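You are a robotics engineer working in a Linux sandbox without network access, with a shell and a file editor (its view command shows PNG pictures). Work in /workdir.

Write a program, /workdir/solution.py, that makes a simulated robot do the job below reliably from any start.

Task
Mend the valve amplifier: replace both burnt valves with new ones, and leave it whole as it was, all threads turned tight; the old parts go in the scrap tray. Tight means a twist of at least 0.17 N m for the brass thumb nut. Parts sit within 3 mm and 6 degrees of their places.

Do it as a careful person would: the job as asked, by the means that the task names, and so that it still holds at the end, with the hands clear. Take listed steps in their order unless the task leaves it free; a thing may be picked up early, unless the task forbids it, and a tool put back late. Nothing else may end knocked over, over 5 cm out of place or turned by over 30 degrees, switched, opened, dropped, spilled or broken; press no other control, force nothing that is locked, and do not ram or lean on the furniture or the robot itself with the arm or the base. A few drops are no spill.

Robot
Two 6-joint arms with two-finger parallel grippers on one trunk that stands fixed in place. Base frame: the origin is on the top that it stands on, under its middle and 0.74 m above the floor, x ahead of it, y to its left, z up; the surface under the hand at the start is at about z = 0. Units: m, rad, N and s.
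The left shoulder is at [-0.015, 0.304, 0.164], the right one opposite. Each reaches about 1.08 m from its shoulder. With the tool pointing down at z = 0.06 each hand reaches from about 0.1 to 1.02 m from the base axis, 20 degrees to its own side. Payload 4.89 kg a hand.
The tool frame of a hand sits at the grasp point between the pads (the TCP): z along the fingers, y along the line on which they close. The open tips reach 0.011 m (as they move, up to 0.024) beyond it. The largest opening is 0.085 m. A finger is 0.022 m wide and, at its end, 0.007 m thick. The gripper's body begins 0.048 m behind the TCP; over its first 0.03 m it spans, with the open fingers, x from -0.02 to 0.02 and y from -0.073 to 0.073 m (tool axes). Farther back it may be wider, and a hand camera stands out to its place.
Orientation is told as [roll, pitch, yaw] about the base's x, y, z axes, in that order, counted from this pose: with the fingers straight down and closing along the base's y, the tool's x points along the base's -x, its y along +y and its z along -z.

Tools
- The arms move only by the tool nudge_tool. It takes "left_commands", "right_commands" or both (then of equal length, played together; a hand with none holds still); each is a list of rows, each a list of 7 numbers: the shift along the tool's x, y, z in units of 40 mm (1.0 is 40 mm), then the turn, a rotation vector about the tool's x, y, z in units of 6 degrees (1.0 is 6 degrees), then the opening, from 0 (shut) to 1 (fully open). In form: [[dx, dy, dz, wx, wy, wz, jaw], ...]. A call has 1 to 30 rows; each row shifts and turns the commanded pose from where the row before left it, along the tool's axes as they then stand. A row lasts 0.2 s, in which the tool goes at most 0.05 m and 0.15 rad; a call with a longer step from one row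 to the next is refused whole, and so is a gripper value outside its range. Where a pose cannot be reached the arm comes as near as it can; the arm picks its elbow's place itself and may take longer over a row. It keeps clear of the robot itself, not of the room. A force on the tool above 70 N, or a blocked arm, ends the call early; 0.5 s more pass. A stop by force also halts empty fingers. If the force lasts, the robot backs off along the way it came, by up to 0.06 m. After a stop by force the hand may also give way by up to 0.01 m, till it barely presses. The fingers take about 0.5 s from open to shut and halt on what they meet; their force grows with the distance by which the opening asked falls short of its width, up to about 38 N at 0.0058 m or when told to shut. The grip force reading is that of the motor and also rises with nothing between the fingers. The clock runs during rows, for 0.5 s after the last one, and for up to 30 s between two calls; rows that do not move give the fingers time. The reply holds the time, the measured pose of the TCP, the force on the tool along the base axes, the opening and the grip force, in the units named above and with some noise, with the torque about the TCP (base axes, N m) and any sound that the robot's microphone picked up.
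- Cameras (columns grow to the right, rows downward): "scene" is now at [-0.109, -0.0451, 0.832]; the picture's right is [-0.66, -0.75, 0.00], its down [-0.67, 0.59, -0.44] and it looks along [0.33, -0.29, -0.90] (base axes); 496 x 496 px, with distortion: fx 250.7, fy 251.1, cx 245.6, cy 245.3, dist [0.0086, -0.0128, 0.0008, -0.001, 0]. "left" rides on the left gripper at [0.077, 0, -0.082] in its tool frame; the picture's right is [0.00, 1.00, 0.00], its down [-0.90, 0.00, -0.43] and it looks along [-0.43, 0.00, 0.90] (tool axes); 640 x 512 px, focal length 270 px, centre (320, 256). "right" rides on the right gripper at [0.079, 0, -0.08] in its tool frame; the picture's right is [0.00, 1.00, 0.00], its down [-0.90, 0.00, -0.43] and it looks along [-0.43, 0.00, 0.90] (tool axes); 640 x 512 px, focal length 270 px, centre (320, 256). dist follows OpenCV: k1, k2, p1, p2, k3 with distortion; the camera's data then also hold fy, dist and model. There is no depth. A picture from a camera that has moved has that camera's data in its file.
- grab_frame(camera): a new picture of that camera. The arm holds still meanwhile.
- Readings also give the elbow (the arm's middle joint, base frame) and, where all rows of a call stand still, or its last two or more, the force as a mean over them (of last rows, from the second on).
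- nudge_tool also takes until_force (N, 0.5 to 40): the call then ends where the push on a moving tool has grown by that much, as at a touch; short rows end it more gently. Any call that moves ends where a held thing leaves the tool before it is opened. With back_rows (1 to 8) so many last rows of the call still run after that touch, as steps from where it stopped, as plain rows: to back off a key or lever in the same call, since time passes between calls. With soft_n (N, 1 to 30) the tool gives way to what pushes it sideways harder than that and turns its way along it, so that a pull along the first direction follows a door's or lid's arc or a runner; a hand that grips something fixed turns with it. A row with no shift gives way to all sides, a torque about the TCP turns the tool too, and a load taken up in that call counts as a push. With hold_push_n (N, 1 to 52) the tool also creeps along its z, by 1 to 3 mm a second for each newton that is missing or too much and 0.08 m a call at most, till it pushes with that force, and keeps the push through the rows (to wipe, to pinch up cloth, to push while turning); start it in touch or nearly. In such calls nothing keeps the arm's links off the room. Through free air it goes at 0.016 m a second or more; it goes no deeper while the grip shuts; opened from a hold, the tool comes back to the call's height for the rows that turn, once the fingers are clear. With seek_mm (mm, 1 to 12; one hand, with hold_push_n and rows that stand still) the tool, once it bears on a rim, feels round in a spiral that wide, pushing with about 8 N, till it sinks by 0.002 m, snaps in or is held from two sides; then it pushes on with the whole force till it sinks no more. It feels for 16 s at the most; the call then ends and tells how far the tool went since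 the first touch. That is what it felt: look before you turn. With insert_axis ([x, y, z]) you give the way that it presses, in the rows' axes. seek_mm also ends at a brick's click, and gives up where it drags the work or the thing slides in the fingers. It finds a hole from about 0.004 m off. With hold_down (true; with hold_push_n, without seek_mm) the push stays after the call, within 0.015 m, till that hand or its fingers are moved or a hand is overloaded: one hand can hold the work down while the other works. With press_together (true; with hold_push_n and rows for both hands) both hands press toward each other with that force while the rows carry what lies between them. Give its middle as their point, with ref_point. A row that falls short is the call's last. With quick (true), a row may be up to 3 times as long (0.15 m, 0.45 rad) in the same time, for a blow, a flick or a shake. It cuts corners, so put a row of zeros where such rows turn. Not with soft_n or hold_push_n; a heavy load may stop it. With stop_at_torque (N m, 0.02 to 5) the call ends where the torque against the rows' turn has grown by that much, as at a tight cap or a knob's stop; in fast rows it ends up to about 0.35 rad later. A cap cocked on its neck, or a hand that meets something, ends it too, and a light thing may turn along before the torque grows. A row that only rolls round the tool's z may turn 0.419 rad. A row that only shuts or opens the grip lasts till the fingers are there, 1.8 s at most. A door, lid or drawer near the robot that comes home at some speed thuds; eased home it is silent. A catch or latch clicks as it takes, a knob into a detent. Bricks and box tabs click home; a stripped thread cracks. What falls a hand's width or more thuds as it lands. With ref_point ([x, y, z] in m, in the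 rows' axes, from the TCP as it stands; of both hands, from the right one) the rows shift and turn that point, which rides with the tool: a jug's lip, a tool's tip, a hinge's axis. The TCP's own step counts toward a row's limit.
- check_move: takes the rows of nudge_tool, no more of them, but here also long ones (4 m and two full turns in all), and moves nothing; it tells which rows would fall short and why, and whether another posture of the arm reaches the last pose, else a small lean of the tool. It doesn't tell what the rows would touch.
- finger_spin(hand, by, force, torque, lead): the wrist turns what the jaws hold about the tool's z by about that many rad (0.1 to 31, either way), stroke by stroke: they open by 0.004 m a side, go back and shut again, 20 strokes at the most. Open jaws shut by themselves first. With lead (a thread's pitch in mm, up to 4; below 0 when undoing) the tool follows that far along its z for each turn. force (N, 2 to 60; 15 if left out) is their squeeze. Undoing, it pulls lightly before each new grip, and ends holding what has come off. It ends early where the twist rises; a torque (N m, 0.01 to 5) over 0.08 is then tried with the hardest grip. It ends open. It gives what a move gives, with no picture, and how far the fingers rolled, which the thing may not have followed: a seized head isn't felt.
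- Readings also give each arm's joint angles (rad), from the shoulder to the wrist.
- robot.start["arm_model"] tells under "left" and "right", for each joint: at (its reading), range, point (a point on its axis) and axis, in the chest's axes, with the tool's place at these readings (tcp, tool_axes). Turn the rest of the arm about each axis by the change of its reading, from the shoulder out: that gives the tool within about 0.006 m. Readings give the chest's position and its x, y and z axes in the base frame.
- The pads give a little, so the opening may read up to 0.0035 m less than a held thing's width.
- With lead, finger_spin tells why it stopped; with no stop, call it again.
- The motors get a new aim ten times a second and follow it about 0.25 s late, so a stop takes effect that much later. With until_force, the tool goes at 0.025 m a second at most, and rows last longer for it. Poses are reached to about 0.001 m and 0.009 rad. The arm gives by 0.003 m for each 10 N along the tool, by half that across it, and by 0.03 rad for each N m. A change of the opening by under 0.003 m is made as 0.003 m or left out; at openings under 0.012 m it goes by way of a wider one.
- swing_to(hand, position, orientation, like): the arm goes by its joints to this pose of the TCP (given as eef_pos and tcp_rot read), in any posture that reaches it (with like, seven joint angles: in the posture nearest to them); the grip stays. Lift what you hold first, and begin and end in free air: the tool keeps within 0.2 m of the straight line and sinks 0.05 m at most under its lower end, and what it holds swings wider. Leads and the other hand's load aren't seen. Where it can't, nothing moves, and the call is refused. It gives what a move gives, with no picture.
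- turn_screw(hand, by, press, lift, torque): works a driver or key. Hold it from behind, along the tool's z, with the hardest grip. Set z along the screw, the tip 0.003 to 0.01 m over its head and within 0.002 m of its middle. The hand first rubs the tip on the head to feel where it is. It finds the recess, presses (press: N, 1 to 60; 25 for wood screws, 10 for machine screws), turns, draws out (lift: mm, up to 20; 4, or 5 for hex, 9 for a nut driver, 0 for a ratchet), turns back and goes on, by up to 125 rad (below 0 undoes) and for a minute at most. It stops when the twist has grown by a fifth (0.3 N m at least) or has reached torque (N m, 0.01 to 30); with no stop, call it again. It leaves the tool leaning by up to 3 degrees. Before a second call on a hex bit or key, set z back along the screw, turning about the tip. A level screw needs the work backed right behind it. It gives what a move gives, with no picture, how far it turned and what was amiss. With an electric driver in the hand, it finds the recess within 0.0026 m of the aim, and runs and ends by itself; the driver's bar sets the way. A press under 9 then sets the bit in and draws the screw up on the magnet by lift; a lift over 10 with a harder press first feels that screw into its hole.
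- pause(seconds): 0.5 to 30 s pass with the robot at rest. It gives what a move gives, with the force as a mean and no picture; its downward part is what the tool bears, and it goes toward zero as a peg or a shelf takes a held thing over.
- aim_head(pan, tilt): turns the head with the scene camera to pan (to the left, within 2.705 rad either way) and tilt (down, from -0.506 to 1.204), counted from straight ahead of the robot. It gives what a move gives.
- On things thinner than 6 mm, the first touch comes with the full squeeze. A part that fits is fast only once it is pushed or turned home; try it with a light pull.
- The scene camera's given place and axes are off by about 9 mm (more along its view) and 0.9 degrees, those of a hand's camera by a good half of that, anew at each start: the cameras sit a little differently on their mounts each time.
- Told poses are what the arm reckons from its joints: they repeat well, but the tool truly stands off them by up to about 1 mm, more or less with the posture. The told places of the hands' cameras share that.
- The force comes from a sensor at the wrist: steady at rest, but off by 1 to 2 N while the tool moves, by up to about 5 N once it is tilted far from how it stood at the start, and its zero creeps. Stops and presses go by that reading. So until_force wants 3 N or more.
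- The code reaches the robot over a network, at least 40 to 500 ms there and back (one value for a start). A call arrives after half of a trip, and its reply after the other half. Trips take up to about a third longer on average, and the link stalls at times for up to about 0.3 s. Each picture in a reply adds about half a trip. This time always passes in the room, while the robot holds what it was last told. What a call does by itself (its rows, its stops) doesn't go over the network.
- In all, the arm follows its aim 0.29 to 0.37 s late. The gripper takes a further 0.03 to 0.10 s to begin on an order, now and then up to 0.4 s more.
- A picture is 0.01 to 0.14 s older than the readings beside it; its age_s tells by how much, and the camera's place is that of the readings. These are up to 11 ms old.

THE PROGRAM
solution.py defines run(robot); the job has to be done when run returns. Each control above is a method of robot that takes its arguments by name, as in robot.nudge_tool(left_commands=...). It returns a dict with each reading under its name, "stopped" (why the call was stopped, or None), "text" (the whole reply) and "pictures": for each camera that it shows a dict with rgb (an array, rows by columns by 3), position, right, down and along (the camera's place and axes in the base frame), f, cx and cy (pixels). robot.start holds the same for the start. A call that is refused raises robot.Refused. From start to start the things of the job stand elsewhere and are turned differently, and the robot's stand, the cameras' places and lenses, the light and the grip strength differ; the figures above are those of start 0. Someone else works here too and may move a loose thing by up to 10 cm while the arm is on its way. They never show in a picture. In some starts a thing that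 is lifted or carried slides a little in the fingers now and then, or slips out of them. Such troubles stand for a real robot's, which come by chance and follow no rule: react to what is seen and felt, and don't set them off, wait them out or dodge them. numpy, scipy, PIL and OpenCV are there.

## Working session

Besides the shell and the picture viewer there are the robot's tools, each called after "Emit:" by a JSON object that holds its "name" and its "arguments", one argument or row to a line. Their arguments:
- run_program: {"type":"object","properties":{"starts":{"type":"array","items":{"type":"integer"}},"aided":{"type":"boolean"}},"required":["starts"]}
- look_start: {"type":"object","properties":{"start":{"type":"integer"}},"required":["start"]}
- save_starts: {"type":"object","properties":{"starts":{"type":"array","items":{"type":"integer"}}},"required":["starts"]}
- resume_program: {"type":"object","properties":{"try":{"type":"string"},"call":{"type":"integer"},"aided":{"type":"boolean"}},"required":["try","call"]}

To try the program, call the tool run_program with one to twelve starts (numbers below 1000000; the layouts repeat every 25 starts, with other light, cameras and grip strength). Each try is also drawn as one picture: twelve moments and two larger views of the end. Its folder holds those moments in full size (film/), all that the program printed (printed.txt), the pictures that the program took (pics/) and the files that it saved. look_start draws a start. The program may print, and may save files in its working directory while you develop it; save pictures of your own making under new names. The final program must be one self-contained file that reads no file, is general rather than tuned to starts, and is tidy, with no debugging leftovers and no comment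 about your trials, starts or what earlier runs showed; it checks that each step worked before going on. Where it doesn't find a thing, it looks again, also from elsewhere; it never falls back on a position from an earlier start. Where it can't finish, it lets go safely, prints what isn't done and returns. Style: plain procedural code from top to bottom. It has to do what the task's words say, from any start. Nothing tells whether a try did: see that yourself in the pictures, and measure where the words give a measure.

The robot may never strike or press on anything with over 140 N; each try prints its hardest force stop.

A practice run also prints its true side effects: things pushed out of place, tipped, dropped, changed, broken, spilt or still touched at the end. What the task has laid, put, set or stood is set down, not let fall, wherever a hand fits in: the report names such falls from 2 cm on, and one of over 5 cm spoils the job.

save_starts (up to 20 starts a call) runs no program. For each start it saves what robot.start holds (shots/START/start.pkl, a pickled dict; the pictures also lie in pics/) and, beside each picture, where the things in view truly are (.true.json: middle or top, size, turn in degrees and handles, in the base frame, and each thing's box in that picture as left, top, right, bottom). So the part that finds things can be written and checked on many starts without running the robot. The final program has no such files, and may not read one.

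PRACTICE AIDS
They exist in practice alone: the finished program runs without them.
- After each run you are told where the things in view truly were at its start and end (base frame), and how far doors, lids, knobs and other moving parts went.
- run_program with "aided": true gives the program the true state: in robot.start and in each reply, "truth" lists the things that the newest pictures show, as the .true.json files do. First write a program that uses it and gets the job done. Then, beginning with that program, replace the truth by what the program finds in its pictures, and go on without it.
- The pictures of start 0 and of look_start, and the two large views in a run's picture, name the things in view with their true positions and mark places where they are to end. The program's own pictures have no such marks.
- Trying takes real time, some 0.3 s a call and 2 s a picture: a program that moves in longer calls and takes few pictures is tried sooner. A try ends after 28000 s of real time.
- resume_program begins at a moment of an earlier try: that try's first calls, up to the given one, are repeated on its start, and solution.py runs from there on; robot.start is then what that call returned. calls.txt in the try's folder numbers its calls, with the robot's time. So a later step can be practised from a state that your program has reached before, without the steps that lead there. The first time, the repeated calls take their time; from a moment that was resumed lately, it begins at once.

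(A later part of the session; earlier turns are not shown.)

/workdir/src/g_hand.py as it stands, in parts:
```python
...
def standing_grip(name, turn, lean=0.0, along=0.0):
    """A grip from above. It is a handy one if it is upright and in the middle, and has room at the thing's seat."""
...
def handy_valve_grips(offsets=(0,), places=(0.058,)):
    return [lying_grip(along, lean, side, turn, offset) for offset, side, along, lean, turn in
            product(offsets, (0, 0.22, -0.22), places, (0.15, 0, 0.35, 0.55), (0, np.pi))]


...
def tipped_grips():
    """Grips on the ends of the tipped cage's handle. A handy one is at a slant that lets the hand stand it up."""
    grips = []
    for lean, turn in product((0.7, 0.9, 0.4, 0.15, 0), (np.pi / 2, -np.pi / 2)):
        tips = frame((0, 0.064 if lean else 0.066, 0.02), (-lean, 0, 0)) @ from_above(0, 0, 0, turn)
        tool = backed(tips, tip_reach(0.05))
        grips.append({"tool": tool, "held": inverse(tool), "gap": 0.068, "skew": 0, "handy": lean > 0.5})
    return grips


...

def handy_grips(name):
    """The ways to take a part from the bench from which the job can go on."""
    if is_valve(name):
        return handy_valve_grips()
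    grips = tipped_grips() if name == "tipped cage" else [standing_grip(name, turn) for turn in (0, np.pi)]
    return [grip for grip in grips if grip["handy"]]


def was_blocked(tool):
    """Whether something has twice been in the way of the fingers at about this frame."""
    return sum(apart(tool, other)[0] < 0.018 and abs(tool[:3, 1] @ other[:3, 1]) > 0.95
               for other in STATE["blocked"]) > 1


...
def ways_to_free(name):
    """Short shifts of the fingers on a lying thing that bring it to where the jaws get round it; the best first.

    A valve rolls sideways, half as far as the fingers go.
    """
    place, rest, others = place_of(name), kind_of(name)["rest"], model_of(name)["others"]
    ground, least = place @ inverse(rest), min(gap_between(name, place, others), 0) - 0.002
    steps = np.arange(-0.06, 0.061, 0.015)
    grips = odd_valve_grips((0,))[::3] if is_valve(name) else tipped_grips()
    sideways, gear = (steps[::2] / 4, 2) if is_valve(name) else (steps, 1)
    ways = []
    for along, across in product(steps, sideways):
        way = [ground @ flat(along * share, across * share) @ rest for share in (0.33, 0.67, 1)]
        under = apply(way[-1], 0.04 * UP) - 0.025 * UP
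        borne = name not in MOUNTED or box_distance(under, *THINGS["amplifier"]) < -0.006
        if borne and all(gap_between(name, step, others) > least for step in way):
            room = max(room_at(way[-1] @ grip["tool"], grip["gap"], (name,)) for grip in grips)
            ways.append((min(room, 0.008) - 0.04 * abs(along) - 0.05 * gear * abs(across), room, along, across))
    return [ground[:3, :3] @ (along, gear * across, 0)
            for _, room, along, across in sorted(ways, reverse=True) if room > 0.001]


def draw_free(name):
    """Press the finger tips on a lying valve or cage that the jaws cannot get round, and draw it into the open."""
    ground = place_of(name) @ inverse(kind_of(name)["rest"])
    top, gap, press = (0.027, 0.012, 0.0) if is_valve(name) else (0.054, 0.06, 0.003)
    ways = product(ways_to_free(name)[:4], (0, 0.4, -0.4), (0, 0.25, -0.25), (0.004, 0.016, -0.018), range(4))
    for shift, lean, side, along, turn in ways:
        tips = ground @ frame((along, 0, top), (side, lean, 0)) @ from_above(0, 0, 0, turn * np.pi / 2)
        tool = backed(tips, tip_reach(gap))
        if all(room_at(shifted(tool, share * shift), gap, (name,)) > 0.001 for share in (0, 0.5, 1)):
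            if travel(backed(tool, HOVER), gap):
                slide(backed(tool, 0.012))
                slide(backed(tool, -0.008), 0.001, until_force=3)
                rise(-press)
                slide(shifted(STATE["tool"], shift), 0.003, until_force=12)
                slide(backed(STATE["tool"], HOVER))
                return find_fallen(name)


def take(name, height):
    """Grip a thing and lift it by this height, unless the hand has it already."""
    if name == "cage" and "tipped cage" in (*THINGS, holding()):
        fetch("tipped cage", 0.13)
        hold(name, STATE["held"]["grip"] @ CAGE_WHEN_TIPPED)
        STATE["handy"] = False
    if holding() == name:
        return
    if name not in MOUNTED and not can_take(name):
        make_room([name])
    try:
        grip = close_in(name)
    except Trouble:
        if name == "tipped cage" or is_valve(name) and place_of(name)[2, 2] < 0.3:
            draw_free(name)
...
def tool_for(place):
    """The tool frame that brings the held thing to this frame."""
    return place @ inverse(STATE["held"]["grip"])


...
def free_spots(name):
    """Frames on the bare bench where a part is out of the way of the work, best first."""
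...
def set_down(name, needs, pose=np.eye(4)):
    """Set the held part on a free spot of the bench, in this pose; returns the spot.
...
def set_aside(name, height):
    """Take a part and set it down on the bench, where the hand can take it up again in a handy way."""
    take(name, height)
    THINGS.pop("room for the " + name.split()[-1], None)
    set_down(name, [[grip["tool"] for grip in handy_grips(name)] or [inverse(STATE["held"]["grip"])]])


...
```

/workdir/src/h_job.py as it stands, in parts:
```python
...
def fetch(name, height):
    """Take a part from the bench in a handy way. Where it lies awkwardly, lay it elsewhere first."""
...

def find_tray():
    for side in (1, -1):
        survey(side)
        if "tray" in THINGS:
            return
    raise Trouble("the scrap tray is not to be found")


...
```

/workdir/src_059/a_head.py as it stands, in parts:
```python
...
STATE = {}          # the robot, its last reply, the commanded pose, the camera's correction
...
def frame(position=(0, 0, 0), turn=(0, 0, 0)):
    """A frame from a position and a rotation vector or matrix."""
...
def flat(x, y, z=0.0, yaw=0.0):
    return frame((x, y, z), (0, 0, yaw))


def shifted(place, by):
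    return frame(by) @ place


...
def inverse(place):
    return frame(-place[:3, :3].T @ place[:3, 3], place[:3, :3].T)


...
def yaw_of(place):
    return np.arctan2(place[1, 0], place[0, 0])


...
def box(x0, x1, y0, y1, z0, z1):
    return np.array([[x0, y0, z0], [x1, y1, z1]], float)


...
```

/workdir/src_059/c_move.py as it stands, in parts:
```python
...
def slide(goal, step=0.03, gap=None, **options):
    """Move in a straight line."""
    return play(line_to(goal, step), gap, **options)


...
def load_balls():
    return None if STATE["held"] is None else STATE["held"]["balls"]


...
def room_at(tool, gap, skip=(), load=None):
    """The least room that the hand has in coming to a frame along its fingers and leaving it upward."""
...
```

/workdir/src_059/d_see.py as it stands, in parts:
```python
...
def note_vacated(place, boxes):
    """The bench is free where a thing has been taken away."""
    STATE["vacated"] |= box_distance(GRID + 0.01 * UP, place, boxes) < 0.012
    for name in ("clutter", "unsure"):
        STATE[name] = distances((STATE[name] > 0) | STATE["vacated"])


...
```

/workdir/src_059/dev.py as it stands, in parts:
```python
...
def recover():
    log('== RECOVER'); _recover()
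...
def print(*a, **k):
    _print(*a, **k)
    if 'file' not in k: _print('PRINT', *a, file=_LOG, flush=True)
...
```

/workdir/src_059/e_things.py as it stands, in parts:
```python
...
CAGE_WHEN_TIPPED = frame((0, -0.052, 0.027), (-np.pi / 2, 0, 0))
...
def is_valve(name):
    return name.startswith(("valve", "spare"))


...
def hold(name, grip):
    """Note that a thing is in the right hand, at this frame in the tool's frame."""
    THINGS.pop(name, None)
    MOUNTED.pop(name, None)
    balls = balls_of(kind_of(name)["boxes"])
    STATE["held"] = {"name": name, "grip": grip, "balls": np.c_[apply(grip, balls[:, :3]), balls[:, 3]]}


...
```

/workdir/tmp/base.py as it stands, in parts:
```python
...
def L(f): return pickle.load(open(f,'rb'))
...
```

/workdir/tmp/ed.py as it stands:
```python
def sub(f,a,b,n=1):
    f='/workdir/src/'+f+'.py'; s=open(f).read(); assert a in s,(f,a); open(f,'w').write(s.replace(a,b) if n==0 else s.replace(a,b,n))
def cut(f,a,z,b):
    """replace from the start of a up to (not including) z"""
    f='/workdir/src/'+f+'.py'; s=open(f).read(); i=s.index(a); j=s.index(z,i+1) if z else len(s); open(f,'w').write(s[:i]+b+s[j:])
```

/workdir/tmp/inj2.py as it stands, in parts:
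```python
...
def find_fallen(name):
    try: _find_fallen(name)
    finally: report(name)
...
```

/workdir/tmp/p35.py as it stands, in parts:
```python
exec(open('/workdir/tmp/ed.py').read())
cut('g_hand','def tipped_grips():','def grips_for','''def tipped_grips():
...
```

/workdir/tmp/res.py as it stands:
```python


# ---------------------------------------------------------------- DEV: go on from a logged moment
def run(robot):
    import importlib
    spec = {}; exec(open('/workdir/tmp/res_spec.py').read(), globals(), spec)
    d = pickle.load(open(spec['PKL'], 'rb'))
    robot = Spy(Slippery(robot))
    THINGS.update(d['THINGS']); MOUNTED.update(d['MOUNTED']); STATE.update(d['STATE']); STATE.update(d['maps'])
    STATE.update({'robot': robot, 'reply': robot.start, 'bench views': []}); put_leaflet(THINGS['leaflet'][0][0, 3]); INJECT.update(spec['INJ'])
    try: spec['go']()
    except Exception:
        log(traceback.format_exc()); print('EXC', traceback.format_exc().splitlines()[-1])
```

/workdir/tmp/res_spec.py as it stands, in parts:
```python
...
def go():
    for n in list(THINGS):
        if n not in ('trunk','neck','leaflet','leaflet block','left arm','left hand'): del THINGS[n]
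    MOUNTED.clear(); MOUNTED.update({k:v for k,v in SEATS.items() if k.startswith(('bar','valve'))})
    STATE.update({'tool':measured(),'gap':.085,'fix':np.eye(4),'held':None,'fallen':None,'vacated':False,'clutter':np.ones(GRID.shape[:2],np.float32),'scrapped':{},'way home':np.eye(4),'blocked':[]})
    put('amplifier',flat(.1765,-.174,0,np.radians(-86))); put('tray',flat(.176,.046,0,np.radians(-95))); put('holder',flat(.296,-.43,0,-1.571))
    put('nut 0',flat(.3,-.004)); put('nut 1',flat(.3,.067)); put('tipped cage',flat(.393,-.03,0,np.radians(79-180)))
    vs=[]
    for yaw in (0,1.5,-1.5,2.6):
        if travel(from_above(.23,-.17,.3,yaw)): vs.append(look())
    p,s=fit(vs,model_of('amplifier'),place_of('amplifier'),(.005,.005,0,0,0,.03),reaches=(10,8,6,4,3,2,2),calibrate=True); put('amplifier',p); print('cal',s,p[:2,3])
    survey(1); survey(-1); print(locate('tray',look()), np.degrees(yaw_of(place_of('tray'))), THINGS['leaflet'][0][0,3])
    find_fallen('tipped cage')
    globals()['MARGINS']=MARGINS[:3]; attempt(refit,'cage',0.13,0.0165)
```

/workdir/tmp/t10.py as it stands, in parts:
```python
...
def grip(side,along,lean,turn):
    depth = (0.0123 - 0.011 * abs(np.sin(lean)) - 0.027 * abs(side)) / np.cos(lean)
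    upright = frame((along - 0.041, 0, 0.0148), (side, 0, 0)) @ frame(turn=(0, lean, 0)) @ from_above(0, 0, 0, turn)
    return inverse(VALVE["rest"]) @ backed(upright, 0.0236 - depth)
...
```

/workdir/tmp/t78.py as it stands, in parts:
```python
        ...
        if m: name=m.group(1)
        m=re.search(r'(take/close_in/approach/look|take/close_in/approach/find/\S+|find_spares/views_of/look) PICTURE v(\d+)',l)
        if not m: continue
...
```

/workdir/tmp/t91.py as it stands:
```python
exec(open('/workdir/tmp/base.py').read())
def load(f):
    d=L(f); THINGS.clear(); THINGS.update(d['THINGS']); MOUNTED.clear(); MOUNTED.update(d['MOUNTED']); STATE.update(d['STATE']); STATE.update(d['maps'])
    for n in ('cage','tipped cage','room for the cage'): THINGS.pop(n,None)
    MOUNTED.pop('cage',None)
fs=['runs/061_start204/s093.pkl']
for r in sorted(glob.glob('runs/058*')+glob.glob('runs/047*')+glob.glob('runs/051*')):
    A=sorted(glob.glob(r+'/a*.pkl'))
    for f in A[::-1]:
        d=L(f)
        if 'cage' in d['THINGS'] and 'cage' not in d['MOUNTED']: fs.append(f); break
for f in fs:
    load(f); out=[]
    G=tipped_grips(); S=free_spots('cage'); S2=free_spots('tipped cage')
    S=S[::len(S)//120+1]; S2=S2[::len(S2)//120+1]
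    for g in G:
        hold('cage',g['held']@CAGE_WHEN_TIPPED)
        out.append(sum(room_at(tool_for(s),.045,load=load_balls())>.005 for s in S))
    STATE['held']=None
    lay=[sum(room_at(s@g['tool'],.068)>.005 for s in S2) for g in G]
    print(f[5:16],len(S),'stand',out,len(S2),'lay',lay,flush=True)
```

View /workdir/tmp/a.png

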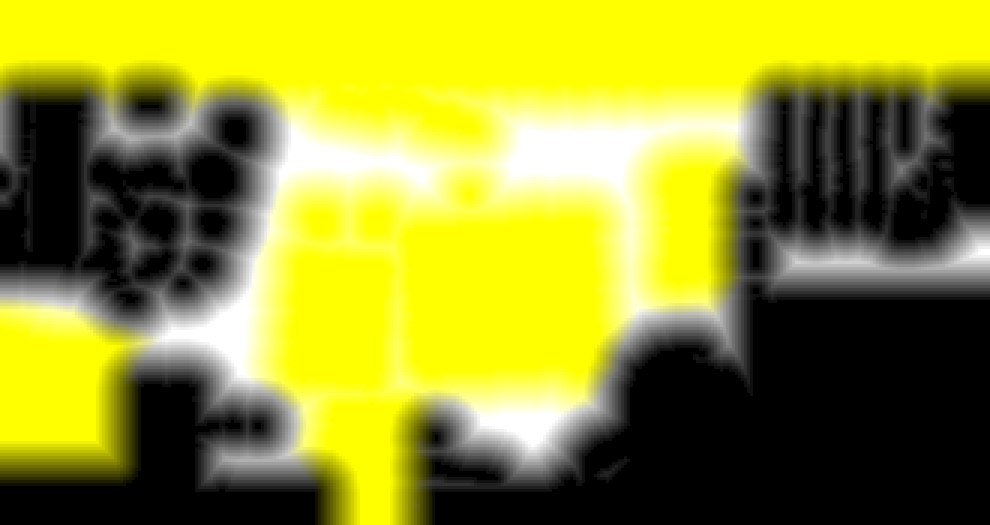

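```bash
cd /workdir && ls runs/046_start29/a*.pkl | tr '\n' ' '; cat > tmp/t92.py <<'EOF'
exec(open('/workdir/tmp/t91.py').read().split("fs=[")[0])
load('runs/061_start204/s093.pkl')
d=L(sorted(glob.glob('runs/046_start29/a*.pkl'))[-1]); STATE.update(d['maps']); STATE['vacated']=d['STATE']['vacated']
note_vacated(*L('runs/061_start204/s093.pkl')['THINGS']['tipped cage'])
for p in ((.42,-.34),(.418,-.277)): note_vacated(flat(*p),[box(-.04,.04,-.04,.04,0,.03)])
G=tipped_grips(); S=free_spots('tipped cage'); print(len(S))
for s in S:
    r=[room_at(s@g['tool'],.045) for g in G[:2]]
    if max(r)>0.004:
        rr=[]
        for g in G[8:]:
            hold('tipped cage',g['held']); rr.append(room_at(tool_for(s),.045,load=load_balls()))
        print(s[:2,3],round(np.degrees(yaw_of(s))),np.round(r,3),np.round(rr,3))
EOF
time python3 tmp/t92.py | head -40
```

```text
runs/046_start29/a001.pkl runs/046_start29/a022.pkl runs/046_start29/a070.pkl 382
[0.15   0.2283] -90 [ 0.01  -0.002] [-0.009 -0.009]
[0.38   0.1083] 180 [0.027 0.027] [-0.013 -0.013]
[0.38   0.0983] 180 [0.027 0.027] [-0.013 -0.013]
[0.38   0.0183] 0 [ 0.03  -0.002] [-0.013 -0.013]
[0.38   0.0383] 180 [0.03 0.03] [-0.013 -0.013]
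[0.15   0.2183] -90 [ 0.007 -0.002] [-0.009 -0.009]
[0.38   0.0283] 0 [ 0.03  -0.002] [-0.013 -0.013]
[0.14   0.2483] -135 [0.015 0.001] [-0.041 -0.041]
[0.38   0.0483] 180 [0.03 0.03] [-0.013 -0.013]
[0.13   0.2383] -135 [0.023 0.001] [-0.041 -0.041]
[0.38   0.0883] 180 [0.028 0.028] [-0.013 -0.013]
[0.37   0.0283] 0 [ 0.032 -0.002] [-0.013 -0.013]
[0.37   0.0983] 180 [0.026 0.026] [-0.013 -0.013]
[0.37   0.1083] 180 [0.026 0.026] [-0.013 -0.013]
[0.37   0.0483] 180 [0.022 0.022] [-0.013 -0.013]
[0.2    0.2083] -90 [ 0.004 -0.001] [-0.014 -0.014]
real	0m5.749s
user	0m5.595s
sys	0m0.272s
```

```bash
cd /workdir && cat > tmp/p36.py <<'EOF'
exec(open('/workdir/tmp/ed.py').read())
sub('g_hand','product((0.7, 0.9, 0.4, 0.15, 0), (np.pi','product((0.7, 0.55, 0.4, 0.15, 0), (np.pi')
sub('g_hand','"handy": lean > 0.5})','"handy": lean > 0.3})')
sub('g_hand','''        fetch("tipped cage", 0.13)
        hold(name, STATE["held"]["grip"] @ CAGE_WHEN_TIPPED)
        STATE["handy"] = False
''','''        stand_cage_up()
''')
sub('h_job','def find_tray():','''def stand_cage_up():
    """Take the tipped cage by its handle, and set it on an edge of its foot so steeply that it rights itself."""
    fetch("tipped cage", 0.13)
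    hold("cage", STATE["held"]["grip"] @ CAGE_WHEN_TIPPED)
    STATE["handy"] = False
    on_edge = frame((0, 0.027, 0), (-0.28, 0, 0)) @ frame((0, -0.027, 0))
    set_down("cage", [[grip["tool"] for grip in handy_grips("cage")]], on_edge)
    STATE["fallen"] = "cage"
    recover()


def find_tray():''')
sub('g_hand','''    set_down(name, [[grip["tool"] for grip in handy_grips(name)] or [inverse(STATE["held"]["grip"])]])
''','''    set_down(name, [handy_tools(name)])
''')
sub('h_job','[[grip["tool"] for grip in handy_grips("cage")]]','[handy_tools("cage")]')
cut('g_hand','def handy_grips(name):','def was_blocked','''def handy_tools(name):
    """The tool's frames for taking the held part up again in a handy way; failing that, the one that it has now."""
    if is_valve(name):
        grips = handy_valve_grips()
    else:
        grips = tipped_grips() if name == "tipped cage" else [standing_grip(name, turn) for turn in (0, np.pi)]
    return [grip["tool"] for grip in grips if grip["handy"]] or [inverse(STATE["held"]["grip"])]


''')
sub('g_hand','''                slide(shifted(STATE["tool"], shift), 0.003, until_force=12)
''','''                lag = 4 * press * shift / np.linalg.norm(shift)
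                slide(shifted(STATE["tool"], shift + lag), 0.003, until_force=12 if is_valve(name) else 22)
''')
sub('g_hand','''for _, room, along, across in sorted(ways, reverse=True) if room > 0.001]''','''for _, room, along, across in sorted(ways, reverse=True) if room > 0.001]''')
sub('g_hand','''        if borne and all(gap_between''','''        if borne and np.hypot(along, across) > 0.001 and all(gap_between''')
EOF
python3 tmp/p36.py; awk 'length>120 {print FILENAME":"FNR": "$0}' src/[a-h]_*.py
python3 - <<'EOF'
s=open('/workdir/tmp/res_spec.py').read()
s=s.replace("    find_fallen('tipped cage')\n","""    d=pickle.load(open('/workdir/runs/046_start29/a070.pkl','rb')); STATE.update(d['maps']); STATE['vacated']=d['STATE']['vacated']
    for p in ((.42,-.34),(.418,-.277)): note_vacated(flat(*p),[box(-.04,.04,-.04,.04,0,.03)])
    find_fallen('tipped cage')
""").replace('MARGINS[:3]','MARGINS[:4]')
open('/workdir/tmp/res_spec.py','w').write(s)
EOF
./build.sh src/dev.py tmp/inj2.py tmp/res.py
```

```text
2389 solution.py
```

Emit:
{"name": "resume_program", "arguments": {
  "try": "059_start204",
  "call": 382,
  "aided": true
}}

```text
start 204: the program ran to its end; ended at 1403 s after 169 calls; force stops 0; side effects: none; picture: runs/062_start204/film.png
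truly, at the start (base frame, m): valve amplifier middle [0.235, -0.183, 0.086], turned -87.0 degrees; valve cage middle [0.208, -0.184, 0.117], turned -87.0 degrees; valve middle [0.42, -0.34, 0.015], turned -109.0 degrees; valve middle [0.418, -0.277, 0.015], turned -127.0 degrees; brass thumb nut middle [0.204, -0.106, 0.165], turned -87.0 degrees; brass thumb nut middle [0.211, -0.262, 0.165], turned -87.0 degrees; scrap tray top [0.176, 0.046, 0.004], turned -95.0 degrees; amplifier leaflet middle [0.585, -0.175, 0.233], turned -90.0 degrees
truly, at the end (base frame, m): valve amplifier middle [0.204, -0.172, 0.086], turned -86.0 degrees; valve retainer bar middle [0.177, -0.174, 0.148], turned -86.0 degrees; valve cage middle [0.176, -0.174, 0.117], turned 94.0 degrees; valve middle [0.179, -0.218, 0.099], turned -86.0 degrees; valve middle [0.176, -0.174, 0.099], turned -86.0 degrees; valve middle [0.173, -0.13, 0.099], turned -86.0 degrees; brass thumb nut middle [0.3, -0.004, 0.007], turned -179.0 degrees; brass thumb nut middle [0.3, 0.067, 0.007], turned 61.0 degrees; burnt valve middle [0.223, 0.04, 0.019], turned -18.0 degrees; burnt valve middle [0.164, 0.036, 0.019], turned -29.0 degrees; scrap tray top [0.176, 0.046, 0.004], turned -95.0 degrees; scrap tray middle [0.176, 0.046, 0.016], turned -95.0 degrees; valve holder middle [0.296, -0.43, 0.011], turned -90.0 degrees; amplifier leaflet middle [0.585, -0.175, 0.233], turned -90.0 degrees
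cal 0.9759229534510433 [ 0.1747 -0.1727]
True -95.71458500510158 0.48680000000000007
  v12 cage true ([0.403, -0.032, 0.027], 79.0, 90) est [ 0.4024 -0.0323  0.027 ] True
  v15 cage true ([0.383, -0.028, 0.027], 78.0, 90) est [ 0.3827 -0.0279  0.027 ] True
refit: the hand cannot get at the tipped cage
refit: the tipped cage has slipped out of the fingers
  v19 cage true ([0.385, -0.029, 0.027], 78.0, 90) est [ 0.384  -0.0289  0.027 ] True
  v28 cage true ([0.421, 0.039, 0.062], 90.0, 0) est [0.4205 0.0386 0.062 ] False
```

```bash
cd /workdir && grep -v '^     ' runs/062_start204/log.txt | sed -n '/== refit/,$p' | grep -v -E 'find_fallen|/look' | sed -e 's/go\/refit\/fetch\/take\///; s/stand_cage_up/SCU/; s/close_in\///; s/nudge_ //' | cut -c1-175 | head -52
```

```text
== refit ('cage', 0.13, 0.0165) cpu 20
49 SCU/fetch/take/draw_free/travel 30  t=1155.2 r p=[0.3906, -0.0315, 0.1455] rpy=[-0.005, -0.002, -1.269] F=[0.9, 0.5, 0.2] gap=0.0604  
50 SCU/fetch/take/draw_free/travel 5  t=1157.0 r p=[0.3915, -0.0341, 0.1369] rpy=[0.002, -0.002, -1.773] F=[0.8, 0.1, 0.4] gap=0.0604  
51 SCU/fetch/take/draw_free/slide 2  t=1158.1 r p=[0.3921, -0.0338, 0.0843] rpy=[-0.002, 0.002, -1.78] F=[0.4, 0.3, 0.3] gap=0.0604  
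52 SCU/fetch/take/draw_free/slide 21 {'until_force': 3} t=1161.5 r p=[0.3922, -0.0338, 0.0726] rpy=[-0.002, 0.003, -1.782] F=[0.7, 0.4, 0.4] gap=0.0604 stopped in row 14 (righ
53 SCU/fetch/take/draw_free/rise/slide 1  t=1162.5 r p=[0.3924, -0.0338, 0.0723] rpy=[-0.003, 0.003, -1.782] F=[-0.3, -0.8, 7.5] gap=0.0608  
54 SCU/fetch/take/draw_free/slide 14 {'until_force': 22} t=1166.7 r p=[0.3518, -0.0255, 0.0713] rpy=[0.011, 0.002, -1.776] F=[3.4, -0.2, 4.9] gap=0.0616  
55 SCU/fetch/take/draw_free/slide 3  t=1168.0 r p=[0.3508, -0.0257, 0.1346] rpy=[0.001, 0.002, -1.777] F=[1.1, 0.5, -0.3] gap=0.0612  
PRINT   v15 cage true ([0.383, -0.028, 0.027], 78.0, 90) est [ 0.3827 -0.0279  0.027 ] True
PRINT refit: the hand cannot get at the tipped cage
== RECOVER
68 go/recover/recover/rise/slide 5  t=1200.7 r p=[0.3797, -0.0149, 0.26] rpy=[0.0, -0.002, 2.262] F=[0.8, 0.5, -0.2] gap=0.0612  
70 SCU/fetch/take/approach/hover_at/travel 21  t=1206.1 r p=[0.4382, -0.0395, 0.1055] rpy=[-0.002, 0.002, -0.216] F=[0.7, 0.6, 0.4] gap=0.068  
73 SCU/fetch/take/reach_in/slide 1  t=1209.0 r p=[0.438, -0.0396, 0.1001] rpy=[-0.002, 0.002, -0.214] F=[0.6, 0.4, 0.1] gap=0.068  
74 SCU/fetch/take/reach_in/slide 13 {'until_force': 6} t=1212.4 r p=[0.4385, -0.0394, 0.0401] rpy=[-0.002, 0.002, -0.214] F=[0.9, 0.6, 0.2] gap=0.068  
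75 SCU/fetch/take/set_jaws 1  t=1214.2 r p=[0.4385, -0.0395, 0.0402] rpy=[-0.002, -0.004, -0.215] F=[0.8, -0.4, 0.4] gap=0.05  
76 SCU/fetch/take/rise/slide 7  t=1216.4 r p=[0.4382, -0.0399, 0.0607] rpy=[-0.002, -0.007, -0.215] F=[0.9, 0.4, -2.3] gap=0.05  
77 SCU/fetch/take/rise/slide 10  t=1217.8 r p=[0.4381, -0.0397, 0.1038] rpy=[0.002, -0.005, -0.215] F=[0.5, 0.5, -0.2] gap=0.0 stopped in row 5 (right hand): the held thing le
PRINT refit: the tipped cage has slipped out of the fingers
== RECOVER
78 go/recover/recover/rise/slide 5  t=1219.6 r p=[0.4377, -0.0395, 0.154] rpy=[0.002, -0.005, -0.215] F=[1.2, 0.1, -0.4] gap=0.0  
PRINT   v19 cage true ([0.385, -0.029, 0.027], 78.0, 90) est [ 0.384  -0.0289  0.027 ] True
92 SCU/fetch/take/approach/hover_at/travel 21  t=1252.4 r p=[0.4385, -0.0414, 0.1056] rpy=[-0.002, -0.005, -0.218] F=[0.7, 0.4, 0.2] gap=0.0684  
95 SCU/fetch/take/reach_in/slide 1  t=1255.3 r p=[0.4396, -0.0404, 0.1002] rpy=[-0.002, 0.004, -0.216] F=[0.6, 0.3, 0.5] gap=0.0684  
96 SCU/fetch/take/reach_in/slide 13 {'until_force': 6} t=1258.6 r p=[0.4397, -0.0406, 0.0408] rpy=[-0.002, 0.004, -0.216] F=[0.8, 0.4, 0.0] gap=0.0684  
97 SCU/fetch/take/set_jaws 1  t=1260.4 r p=[0.4397, -0.0407, 0.041] rpy=[0.001, -0.003, -0.216] F=[0.9, 1.5, 4.5] gap=0.05  
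98 SCU/fetch/take/rise/slide 7  t=1262.5 r p=[0.4394, -0.0414, 0.061] rpy=[-0.002, -0.002, -0.217] F=[0.7, 0.3, -2.7] gap=0.05  
99 SCU/fetch/take/rise/slide 10  t=1265.3 r p=[0.4395, -0.0411, 0.1709] rpy=[-0.002, -0.002, -0.217] F=[0.5, 0.3, -2.7] gap=0.05  
101 SCU/fetch/set_aside/set_down/carry/travel 30  t=1273.8 r p=[0.2135, -0.0943, 0.2912] rpy=[-0.002, -0.003, 2.15] F=[0.4, 0.0, -2.0] gap=0.05  
102 SCU/fetch/set_aside/set_down/carry/travel 14  t=1277.5 r p=[0.3433, -0.0016, 0.0804] rpy=[0.003, -0.002, 3.14] F=[0.7, 0.4, -2.3] gap=0.05  
105 SCU/fetch/set_aside/set_down/lower/rise/slide 7 {'until_force': 6} t=1281.3 r p=[0.3437, -0.002, 0.0485] rpy=[0.003, -0.002, 3.138] F=[0.9, 0.3, -1.8] gap=0.05  
106 SCU/fetch/set_aside/set_down/lower/rise/slide 19 {'until_force': 4} t=1284.3 r p=[0.3435, -0.0017, 0.041] rpy=[0.002, -0.002, 3.138] F=[0.6, 0.0, -1.5] gap=0.05 stopped in
107 SCU/fetch/set_aside/set_down/release/set_jaws 1  t=1285.5 r p=[0.3436, -0.0016, 0.0411] rpy=[0.002, -0.002, 3.138] F=[0.6, 0.2, 0.0] gap=0.0672  
108 SCU/fetch/set_aside/set_down/release/slide 6  t=1287.5 r p=[0.3435, -0.0019, 0.1057] rpy=[0.002, -0.002, 3.138] F=[0.7, -0.1, -0.6] gap=0.0672  
110 SCU/fetch/take/approach/hover_at/travel 4  t=1289.4 r p=[0.3131, -0.0021, 0.0988] rpy=[-0.002, 0.403, 3.142] F=[1.4, 1.7, 0.4] gap=0.0672  
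114 SCU/fetch/take/approach/find/views_around_thing/views_of/travel 21  t=1296.4 r p=[0.4234, 0.0142, 0.2095] rpy=[0.0, -0.002, 0.88] F=[0.5, 0.3, -0.1] gap=0.0672  
118 SCU/fetch/take/approach/hover_at/travel 21  t=1303.6 r p=[0.311, -0.0007, 0.0982] rpy=[0.003, 0.401, 3.14] F=[1.2, 1.6, 0.3] gap=0.0672  
121 SCU/fetch/take/reach_in/slide 1  t=1306.4 r p=[0.3131, -0.0011, 0.0941] rpy=[0.003, 0.4, 3.138] F=[1.1, 1.7, 0.3] gap=0.0672  
122 SCU/fetch/take/reach_in/slide 13 {'until_force': 6} t=1309.8 r p=[0.3366, -0.001, 0.0389] rpy=[0.002, 0.4, 3.136] F=[1.2, 1.5, 0.5] gap=0.0672  
123 SCU/fetch/take/set_jaws 1  t=1311.8 r p=[0.3366, -0.0012, 0.0393] rpy=[0.003, 0.4, 3.131] F=[1.5, 2.0, 1.3] gap=0.05  
124 SCU/fetch/take/rise/slide 7  t=1314.0 r p=[0.3363, -0.0019, 0.0584] rpy=[-0.002, 0.398, 3.128] F=[1.1, 1.4, -2.0] gap=0.05  
125 SCU/fetch/take/rise/slide 10  t=1316.8 r p=[0.3365, -0.0019, 0.1684] rpy=[-0.002, 0.398, 3.128] F=[1.4, 1.4, -2.2] gap=0.05  
127 SCU/set_down/carry/travel 27  t=1324.7 r p=[0.4337, 0.0382, 0.1696] rpy=[-0.005, -0.89, 0.005] F=[1.6, 2.4, -0.9] gap=0.05  
130 SCU/set_down/lower/rise/slide 6 {'until_force': 6} t=1328.3 r p=[0.4335, 0.0386, 0.142] rpy=[-0.007, -0.889, 0.009] F=[1.7, 3.0, -1.1] gap=0.05  
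131 SCU/set_down/lower/rise/slide 18 {'until_force': 4} t=1332.0 r p=[0.4334, 0.0388, 0.1301] rpy=[0.004, -0.89, 0.0] F=[1.4, 2.6, -0.7] gap=0.05 stopped in row 15 (right hand
132 SCU/set_down/release/set_jaws 1  t=1333.1 r p=[0.4334, 0.0387, 0.1302] rpy=[0.002, -0.89, 0.002] F=[1.8, 2.6, 1.2] gap=0.0672  
133 SCU/set_down/release/slide 6  t=1335.1 r p=[0.3831, 0.0383, 0.1708] rpy=[0.002, -0.89, 0.002] F=[1.6, 2.8, 0.6] gap=0.0672  
== RECOVER
134 SCU/recover/recover/rise/slide 5  t=1336.9 r p=[0.3833, 0.0385, 0.2214] rpy=[0.002, -0.89, 0.002] F=[1.6, 3.0, 0.8] gap=0.0672  
PRINT   v28 cage true ([0.421, 0.039, 0.062], 90.0, 0) est [0.4205 0.0386 0.062 ] False
148 approach/hover_at/travel 7  t=1366.9 r p=[0.4208, 0.0384, 0.1962] rpy=[-0.002, 0.004, 1.566] F=[0.9, 0.1, -0.2] gap=0.0284  
151 reach_in/slide 1  t=1369.9 r p=[0.4208, 0.0386, 0.1912] rpy=[0.0, 0.004, 1.567] F=[0.8, 0.2, 0.4] gap=0.0284  
```

View /workdir/runs/062_start204/film.png

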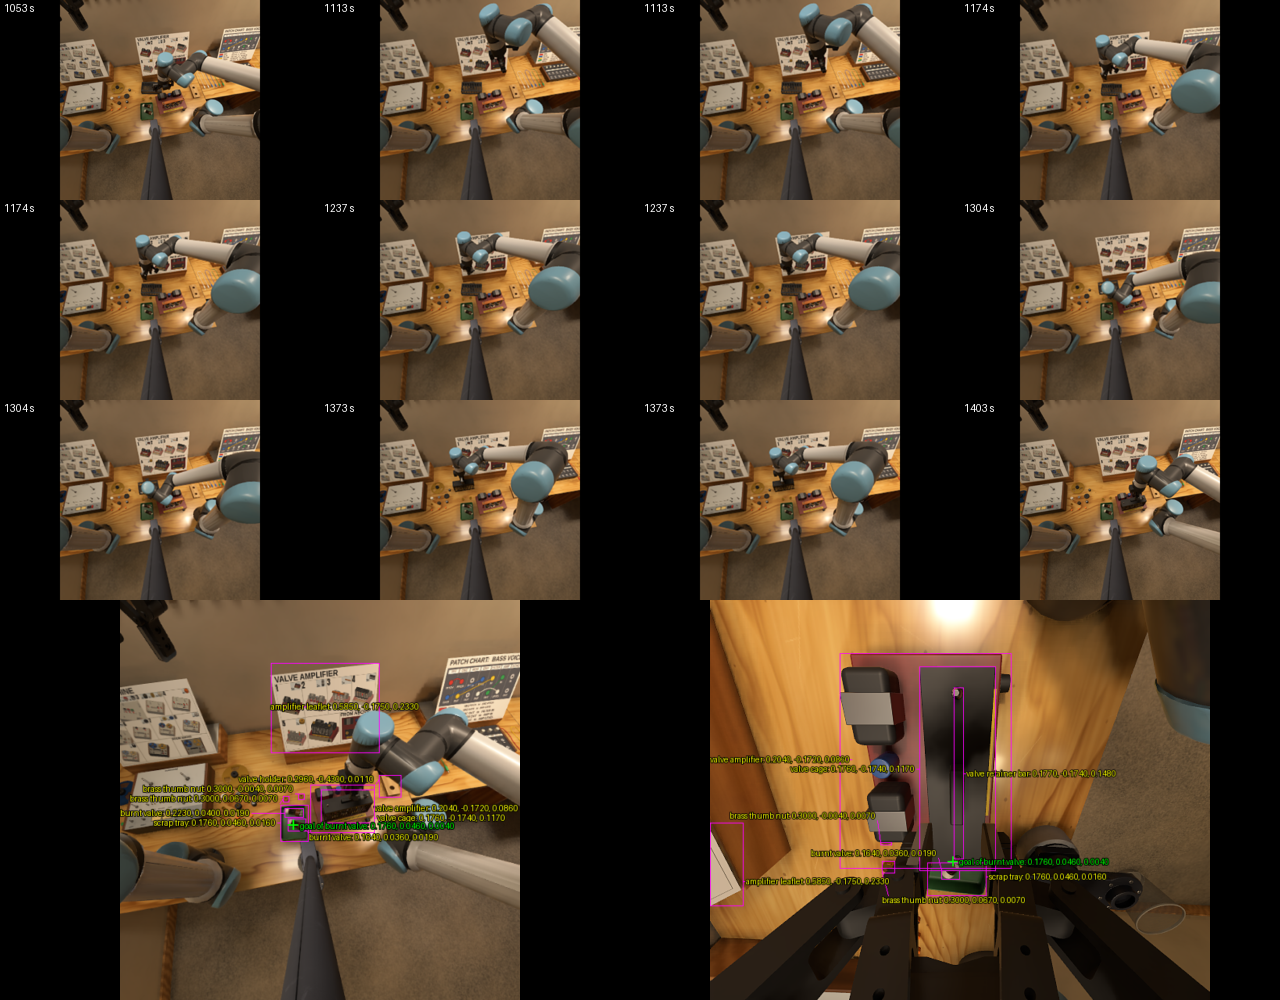

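```bash
cd /workdir && cat build.sh && ./build.sh && wc -l solution.py && awk 'length>120' solution.py | wc -l && python -m pyflakes solution.py 2>&1 | head; diff final_059.py solution.py | head -300
```

```text
#!/bin/bash
cd /workdir
cat src/a_head.py src/b_arm.py src/c_move.py src/d_see.py src/e_things.py src/f_find.py src/g_hand.py src/h_job.py "$@" > solution.py
python3 -m py_compile solution.py && wc -l solution.py
2258 solution.py
2258 solution.py
0
python3.13: No module named pyflakes
1409,1412c1409,1415
<     """Grips on the ends of the tipped cage's handle, at a slant that lets the hand stand it up."""
<     tools = [backed(frame((0, 0.064, 0.02), (-lean, 0, 0)) @ from_above(0, 0, 0, turn), tip_reach(0.05))
<              for lean, turn in product((0.7, 0.9, 0.5, 0.3), (np.pi / 2, -np.pi / 2))]
<     return [{"tool": tool, "held": inverse(tool), "gap": 0.068, "skew": 0, "handy": False} for tool in tools]
---
>     """Grips on the ends of the tipped cage's handle. A handy one is at a slant that lets the hand stand it up."""
>     grips = []
>     for lean, turn in product((0.7, 0.55, 0.4, 0.15, 0), (np.pi / 2, -np.pi / 2)):
>         tips = frame((0, 0.064 if lean else 0.066, 0.02), (-lean, 0, 0)) @ from_above(0, 0, 0, turn)
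>         tool = backed(tips, tip_reach(0.05))
>         grips.append({"tool": tool, "held": inverse(tool), "gap": 0.068, "skew": 0, "handy": lean > 0.3})
>     return grips
1422a1426,1434
> def handy_tools(name):
>     """The tool's frames for taking the held part up again in a handy way; failing that, the one that it has now."""
>     if is_valve(name):
>         grips = handy_valve_grips()
>     else:
>         grips = tipped_grips() if name == "tipped cage" else [standing_grip(name, turn) for turn in (0, np.pi)]
>     return [grip["tool"] for grip in grips if grip["handy"]] or [inverse(STATE["held"]["grip"])]
> 
> 
1482,1484c1494,1502
<     """Short shifts of a lying valve, along and across itself, to where the jaws get round it; the best first."""
<     place, others = place_of(name), model_of(name)["others"]
<     ground, least = place @ inverse(VALVE["rest"]), min(gap_between(name, place, others), 0) - 0.002
---
>     """Short shifts of the fingers on a lying thing that bring it to where the jaws get round it; the best first.
> 
>     A valve rolls sideways, half as far as the fingers go.
>     """
>     place, rest, others = place_of(name), kind_of(name)["rest"], model_of(name)["others"]
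>     ground, least = place @ inverse(rest), min(gap_between(name, place, others), 0) - 0.002
>     steps = np.arange(-0.06, 0.061, 0.015)
>     grips = odd_valve_grips((0,))[::3] if is_valve(name) else tipped_grips()
>     sideways, gear = (steps[::2] / 4, 2) if is_valve(name) else (steps, 1)
1486,1487c1504,1505
<     for along, across in product(np.arange(-0.06, 0.061, 0.015), (0, 0.007, -0.007, 0.015, -0.015)):
<         way = [ground @ flat(along * share, across * share) @ VALVE["rest"] for share in (0.33, 0.67, 1)]
---
>     for along, across in product(steps, sideways):
>         way = [ground @ flat(along * share, across * share) @ rest for share in (0.33, 0.67, 1)]
1490,1493c1508,1511
<         if borne and all(gap_between(name, step, others) > least for step in way):
<             room = max(room_at(way[-1] @ grip["tool"], grip["gap"], (name,)) for grip in odd_valve_grips((0,))[::3])
<             ways.append((min(room, 0.008) - 0.04 * abs(along) - 0.1 * abs(across), room, along, across))
<     return [ground[:3, :3] @ (along, 2 * across, 0)
---
>         if borne and np.hypot(along, across) > 0.001 and all(gap_between(name, step, others) > least for step in way):
>             room = max(room_at(way[-1] @ grip["tool"], grip["gap"], (name,)) for grip in grips)
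>             ways.append((min(room, 0.008) - 0.04 * abs(along) - 0.05 * gear * abs(across), room, along, across))
>     return [ground[:3, :3] @ (along, gear * across, 0)
1498,1502c1516,1518
<     """Press the finger tips on a lying valve that the jaws cannot get round, and draw it into the open.
< 
<     It rolls sideways half as far as the fingers go.
<     """
<     ground = place_of(name) @ inverse(VALVE["rest"])
---
>     """Press the finger tips on a lying valve or cage that the jaws cannot get round, and draw it into the open."""
>     ground = place_of(name) @ inverse(kind_of(name)["rest"])
>     top, gap, press = (0.027, 0.012, 0.0) if is_valve(name) else (0.054, 0.06, 0.003)
1505,1508c1521,1524
<         tips = ground @ frame((along, 0, 0.027), (side, lean, 0)) @ from_above(0, 0, 0, turn * np.pi / 2)
<         tool = backed(tips, tip_reach(0.012))
<         if all(room_at(shifted(tool, share * shift), 0.012, (name,)) > 0.001 for share in (0, 0.5, 1)):
<             if travel(backed(tool, HOVER), 0.012):
---
>         tips = ground @ frame((along, 0, top), (side, lean, 0)) @ from_above(0, 0, 0, turn * np.pi / 2)
>         tool = backed(tips, tip_reach(gap))
>         if all(room_at(shifted(tool, share * shift), gap, (name,)) > 0.001 for share in (0, 0.5, 1)):
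>             if travel(backed(tool, HOVER), gap):
1511c1527,1529
<                 slide(shifted(STATE["tool"], shift), 0.003, until_force=12)
---
>                 rise(-press)
>                 lag = 4 * press * shift / np.linalg.norm(shift)
>                 slide(shifted(STATE["tool"], shift + lag), 0.003, until_force=12 if is_valve(name) else 22)
1518,1520c1536,1537
<     if name == "cage" and "tipped cage" in THINGS:
<         take("tipped cage", 0.13)
<         hold(name, STATE["held"]["grip"] @ CAGE_WHEN_TIPPED)
---
>     if name == "cage" and "tipped cage" in (*THINGS, holding()):
>         stand_cage_up()
1528c1545
<         if is_valve(name) and place_of(name)[2, 2] < 0.3:
---
>         if name == "tipped cage" or is_valve(name) and place_of(name)[2, 2] < 0.3:
1632,1634c1649,1650
<     THINGS.pop("room for the " + name, None)
<     again = handy_valve_grips() if is_valve(name) else [standing_grip(name, turn) for turn in (0, np.pi)]
<     set_down(name, [[grip["tool"] for grip in again if grip["handy"]] or [inverse(STATE["held"]["grip"])]])
---
>     THINGS.pop("room for the " + name.split()[-1], None)
>     set_down(name, [handy_tools(name)])
1793a1810,1811
>     if not any(needs) and nut_room(place) > -0.002:
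>         return False
1821a1840,1850
> 
> 
> def stand_cage_up():
>     """Take the tipped cage by its handle, and set it on an edge of its foot so steeply that it rights itself."""
>     fetch("tipped cage", 0.13)
>     hold("cage", STATE["held"]["grip"] @ CAGE_WHEN_TIPPED)
>     STATE["handy"] = False
>     on_edge = frame((0, 0.027, 0), (-0.28, 0, 0)) @ frame((0, -0.027, 0))
>     set_down("cage", [handy_tools("cage")], on_edge)
>     STATE["fallen"] = "cage"
>     recover()
```

```bash
cd /workdir && cp solution.py final_063.py && rm -rf src_063 && cp -r src src_063 && grep -nE "truth|pickle|open\(|dev|TODO|debug" solution.py | head; grep -n "print(" solution.py
```

```text
2170:            print(f"{step.__name__}: {trouble}")
2255:        print("The amplifier is mended.")
2257:        print(f"Stopped: {trouble}. Not done:", ", ".join(part.__name__.replace("_", " ") for part in to_do))
```

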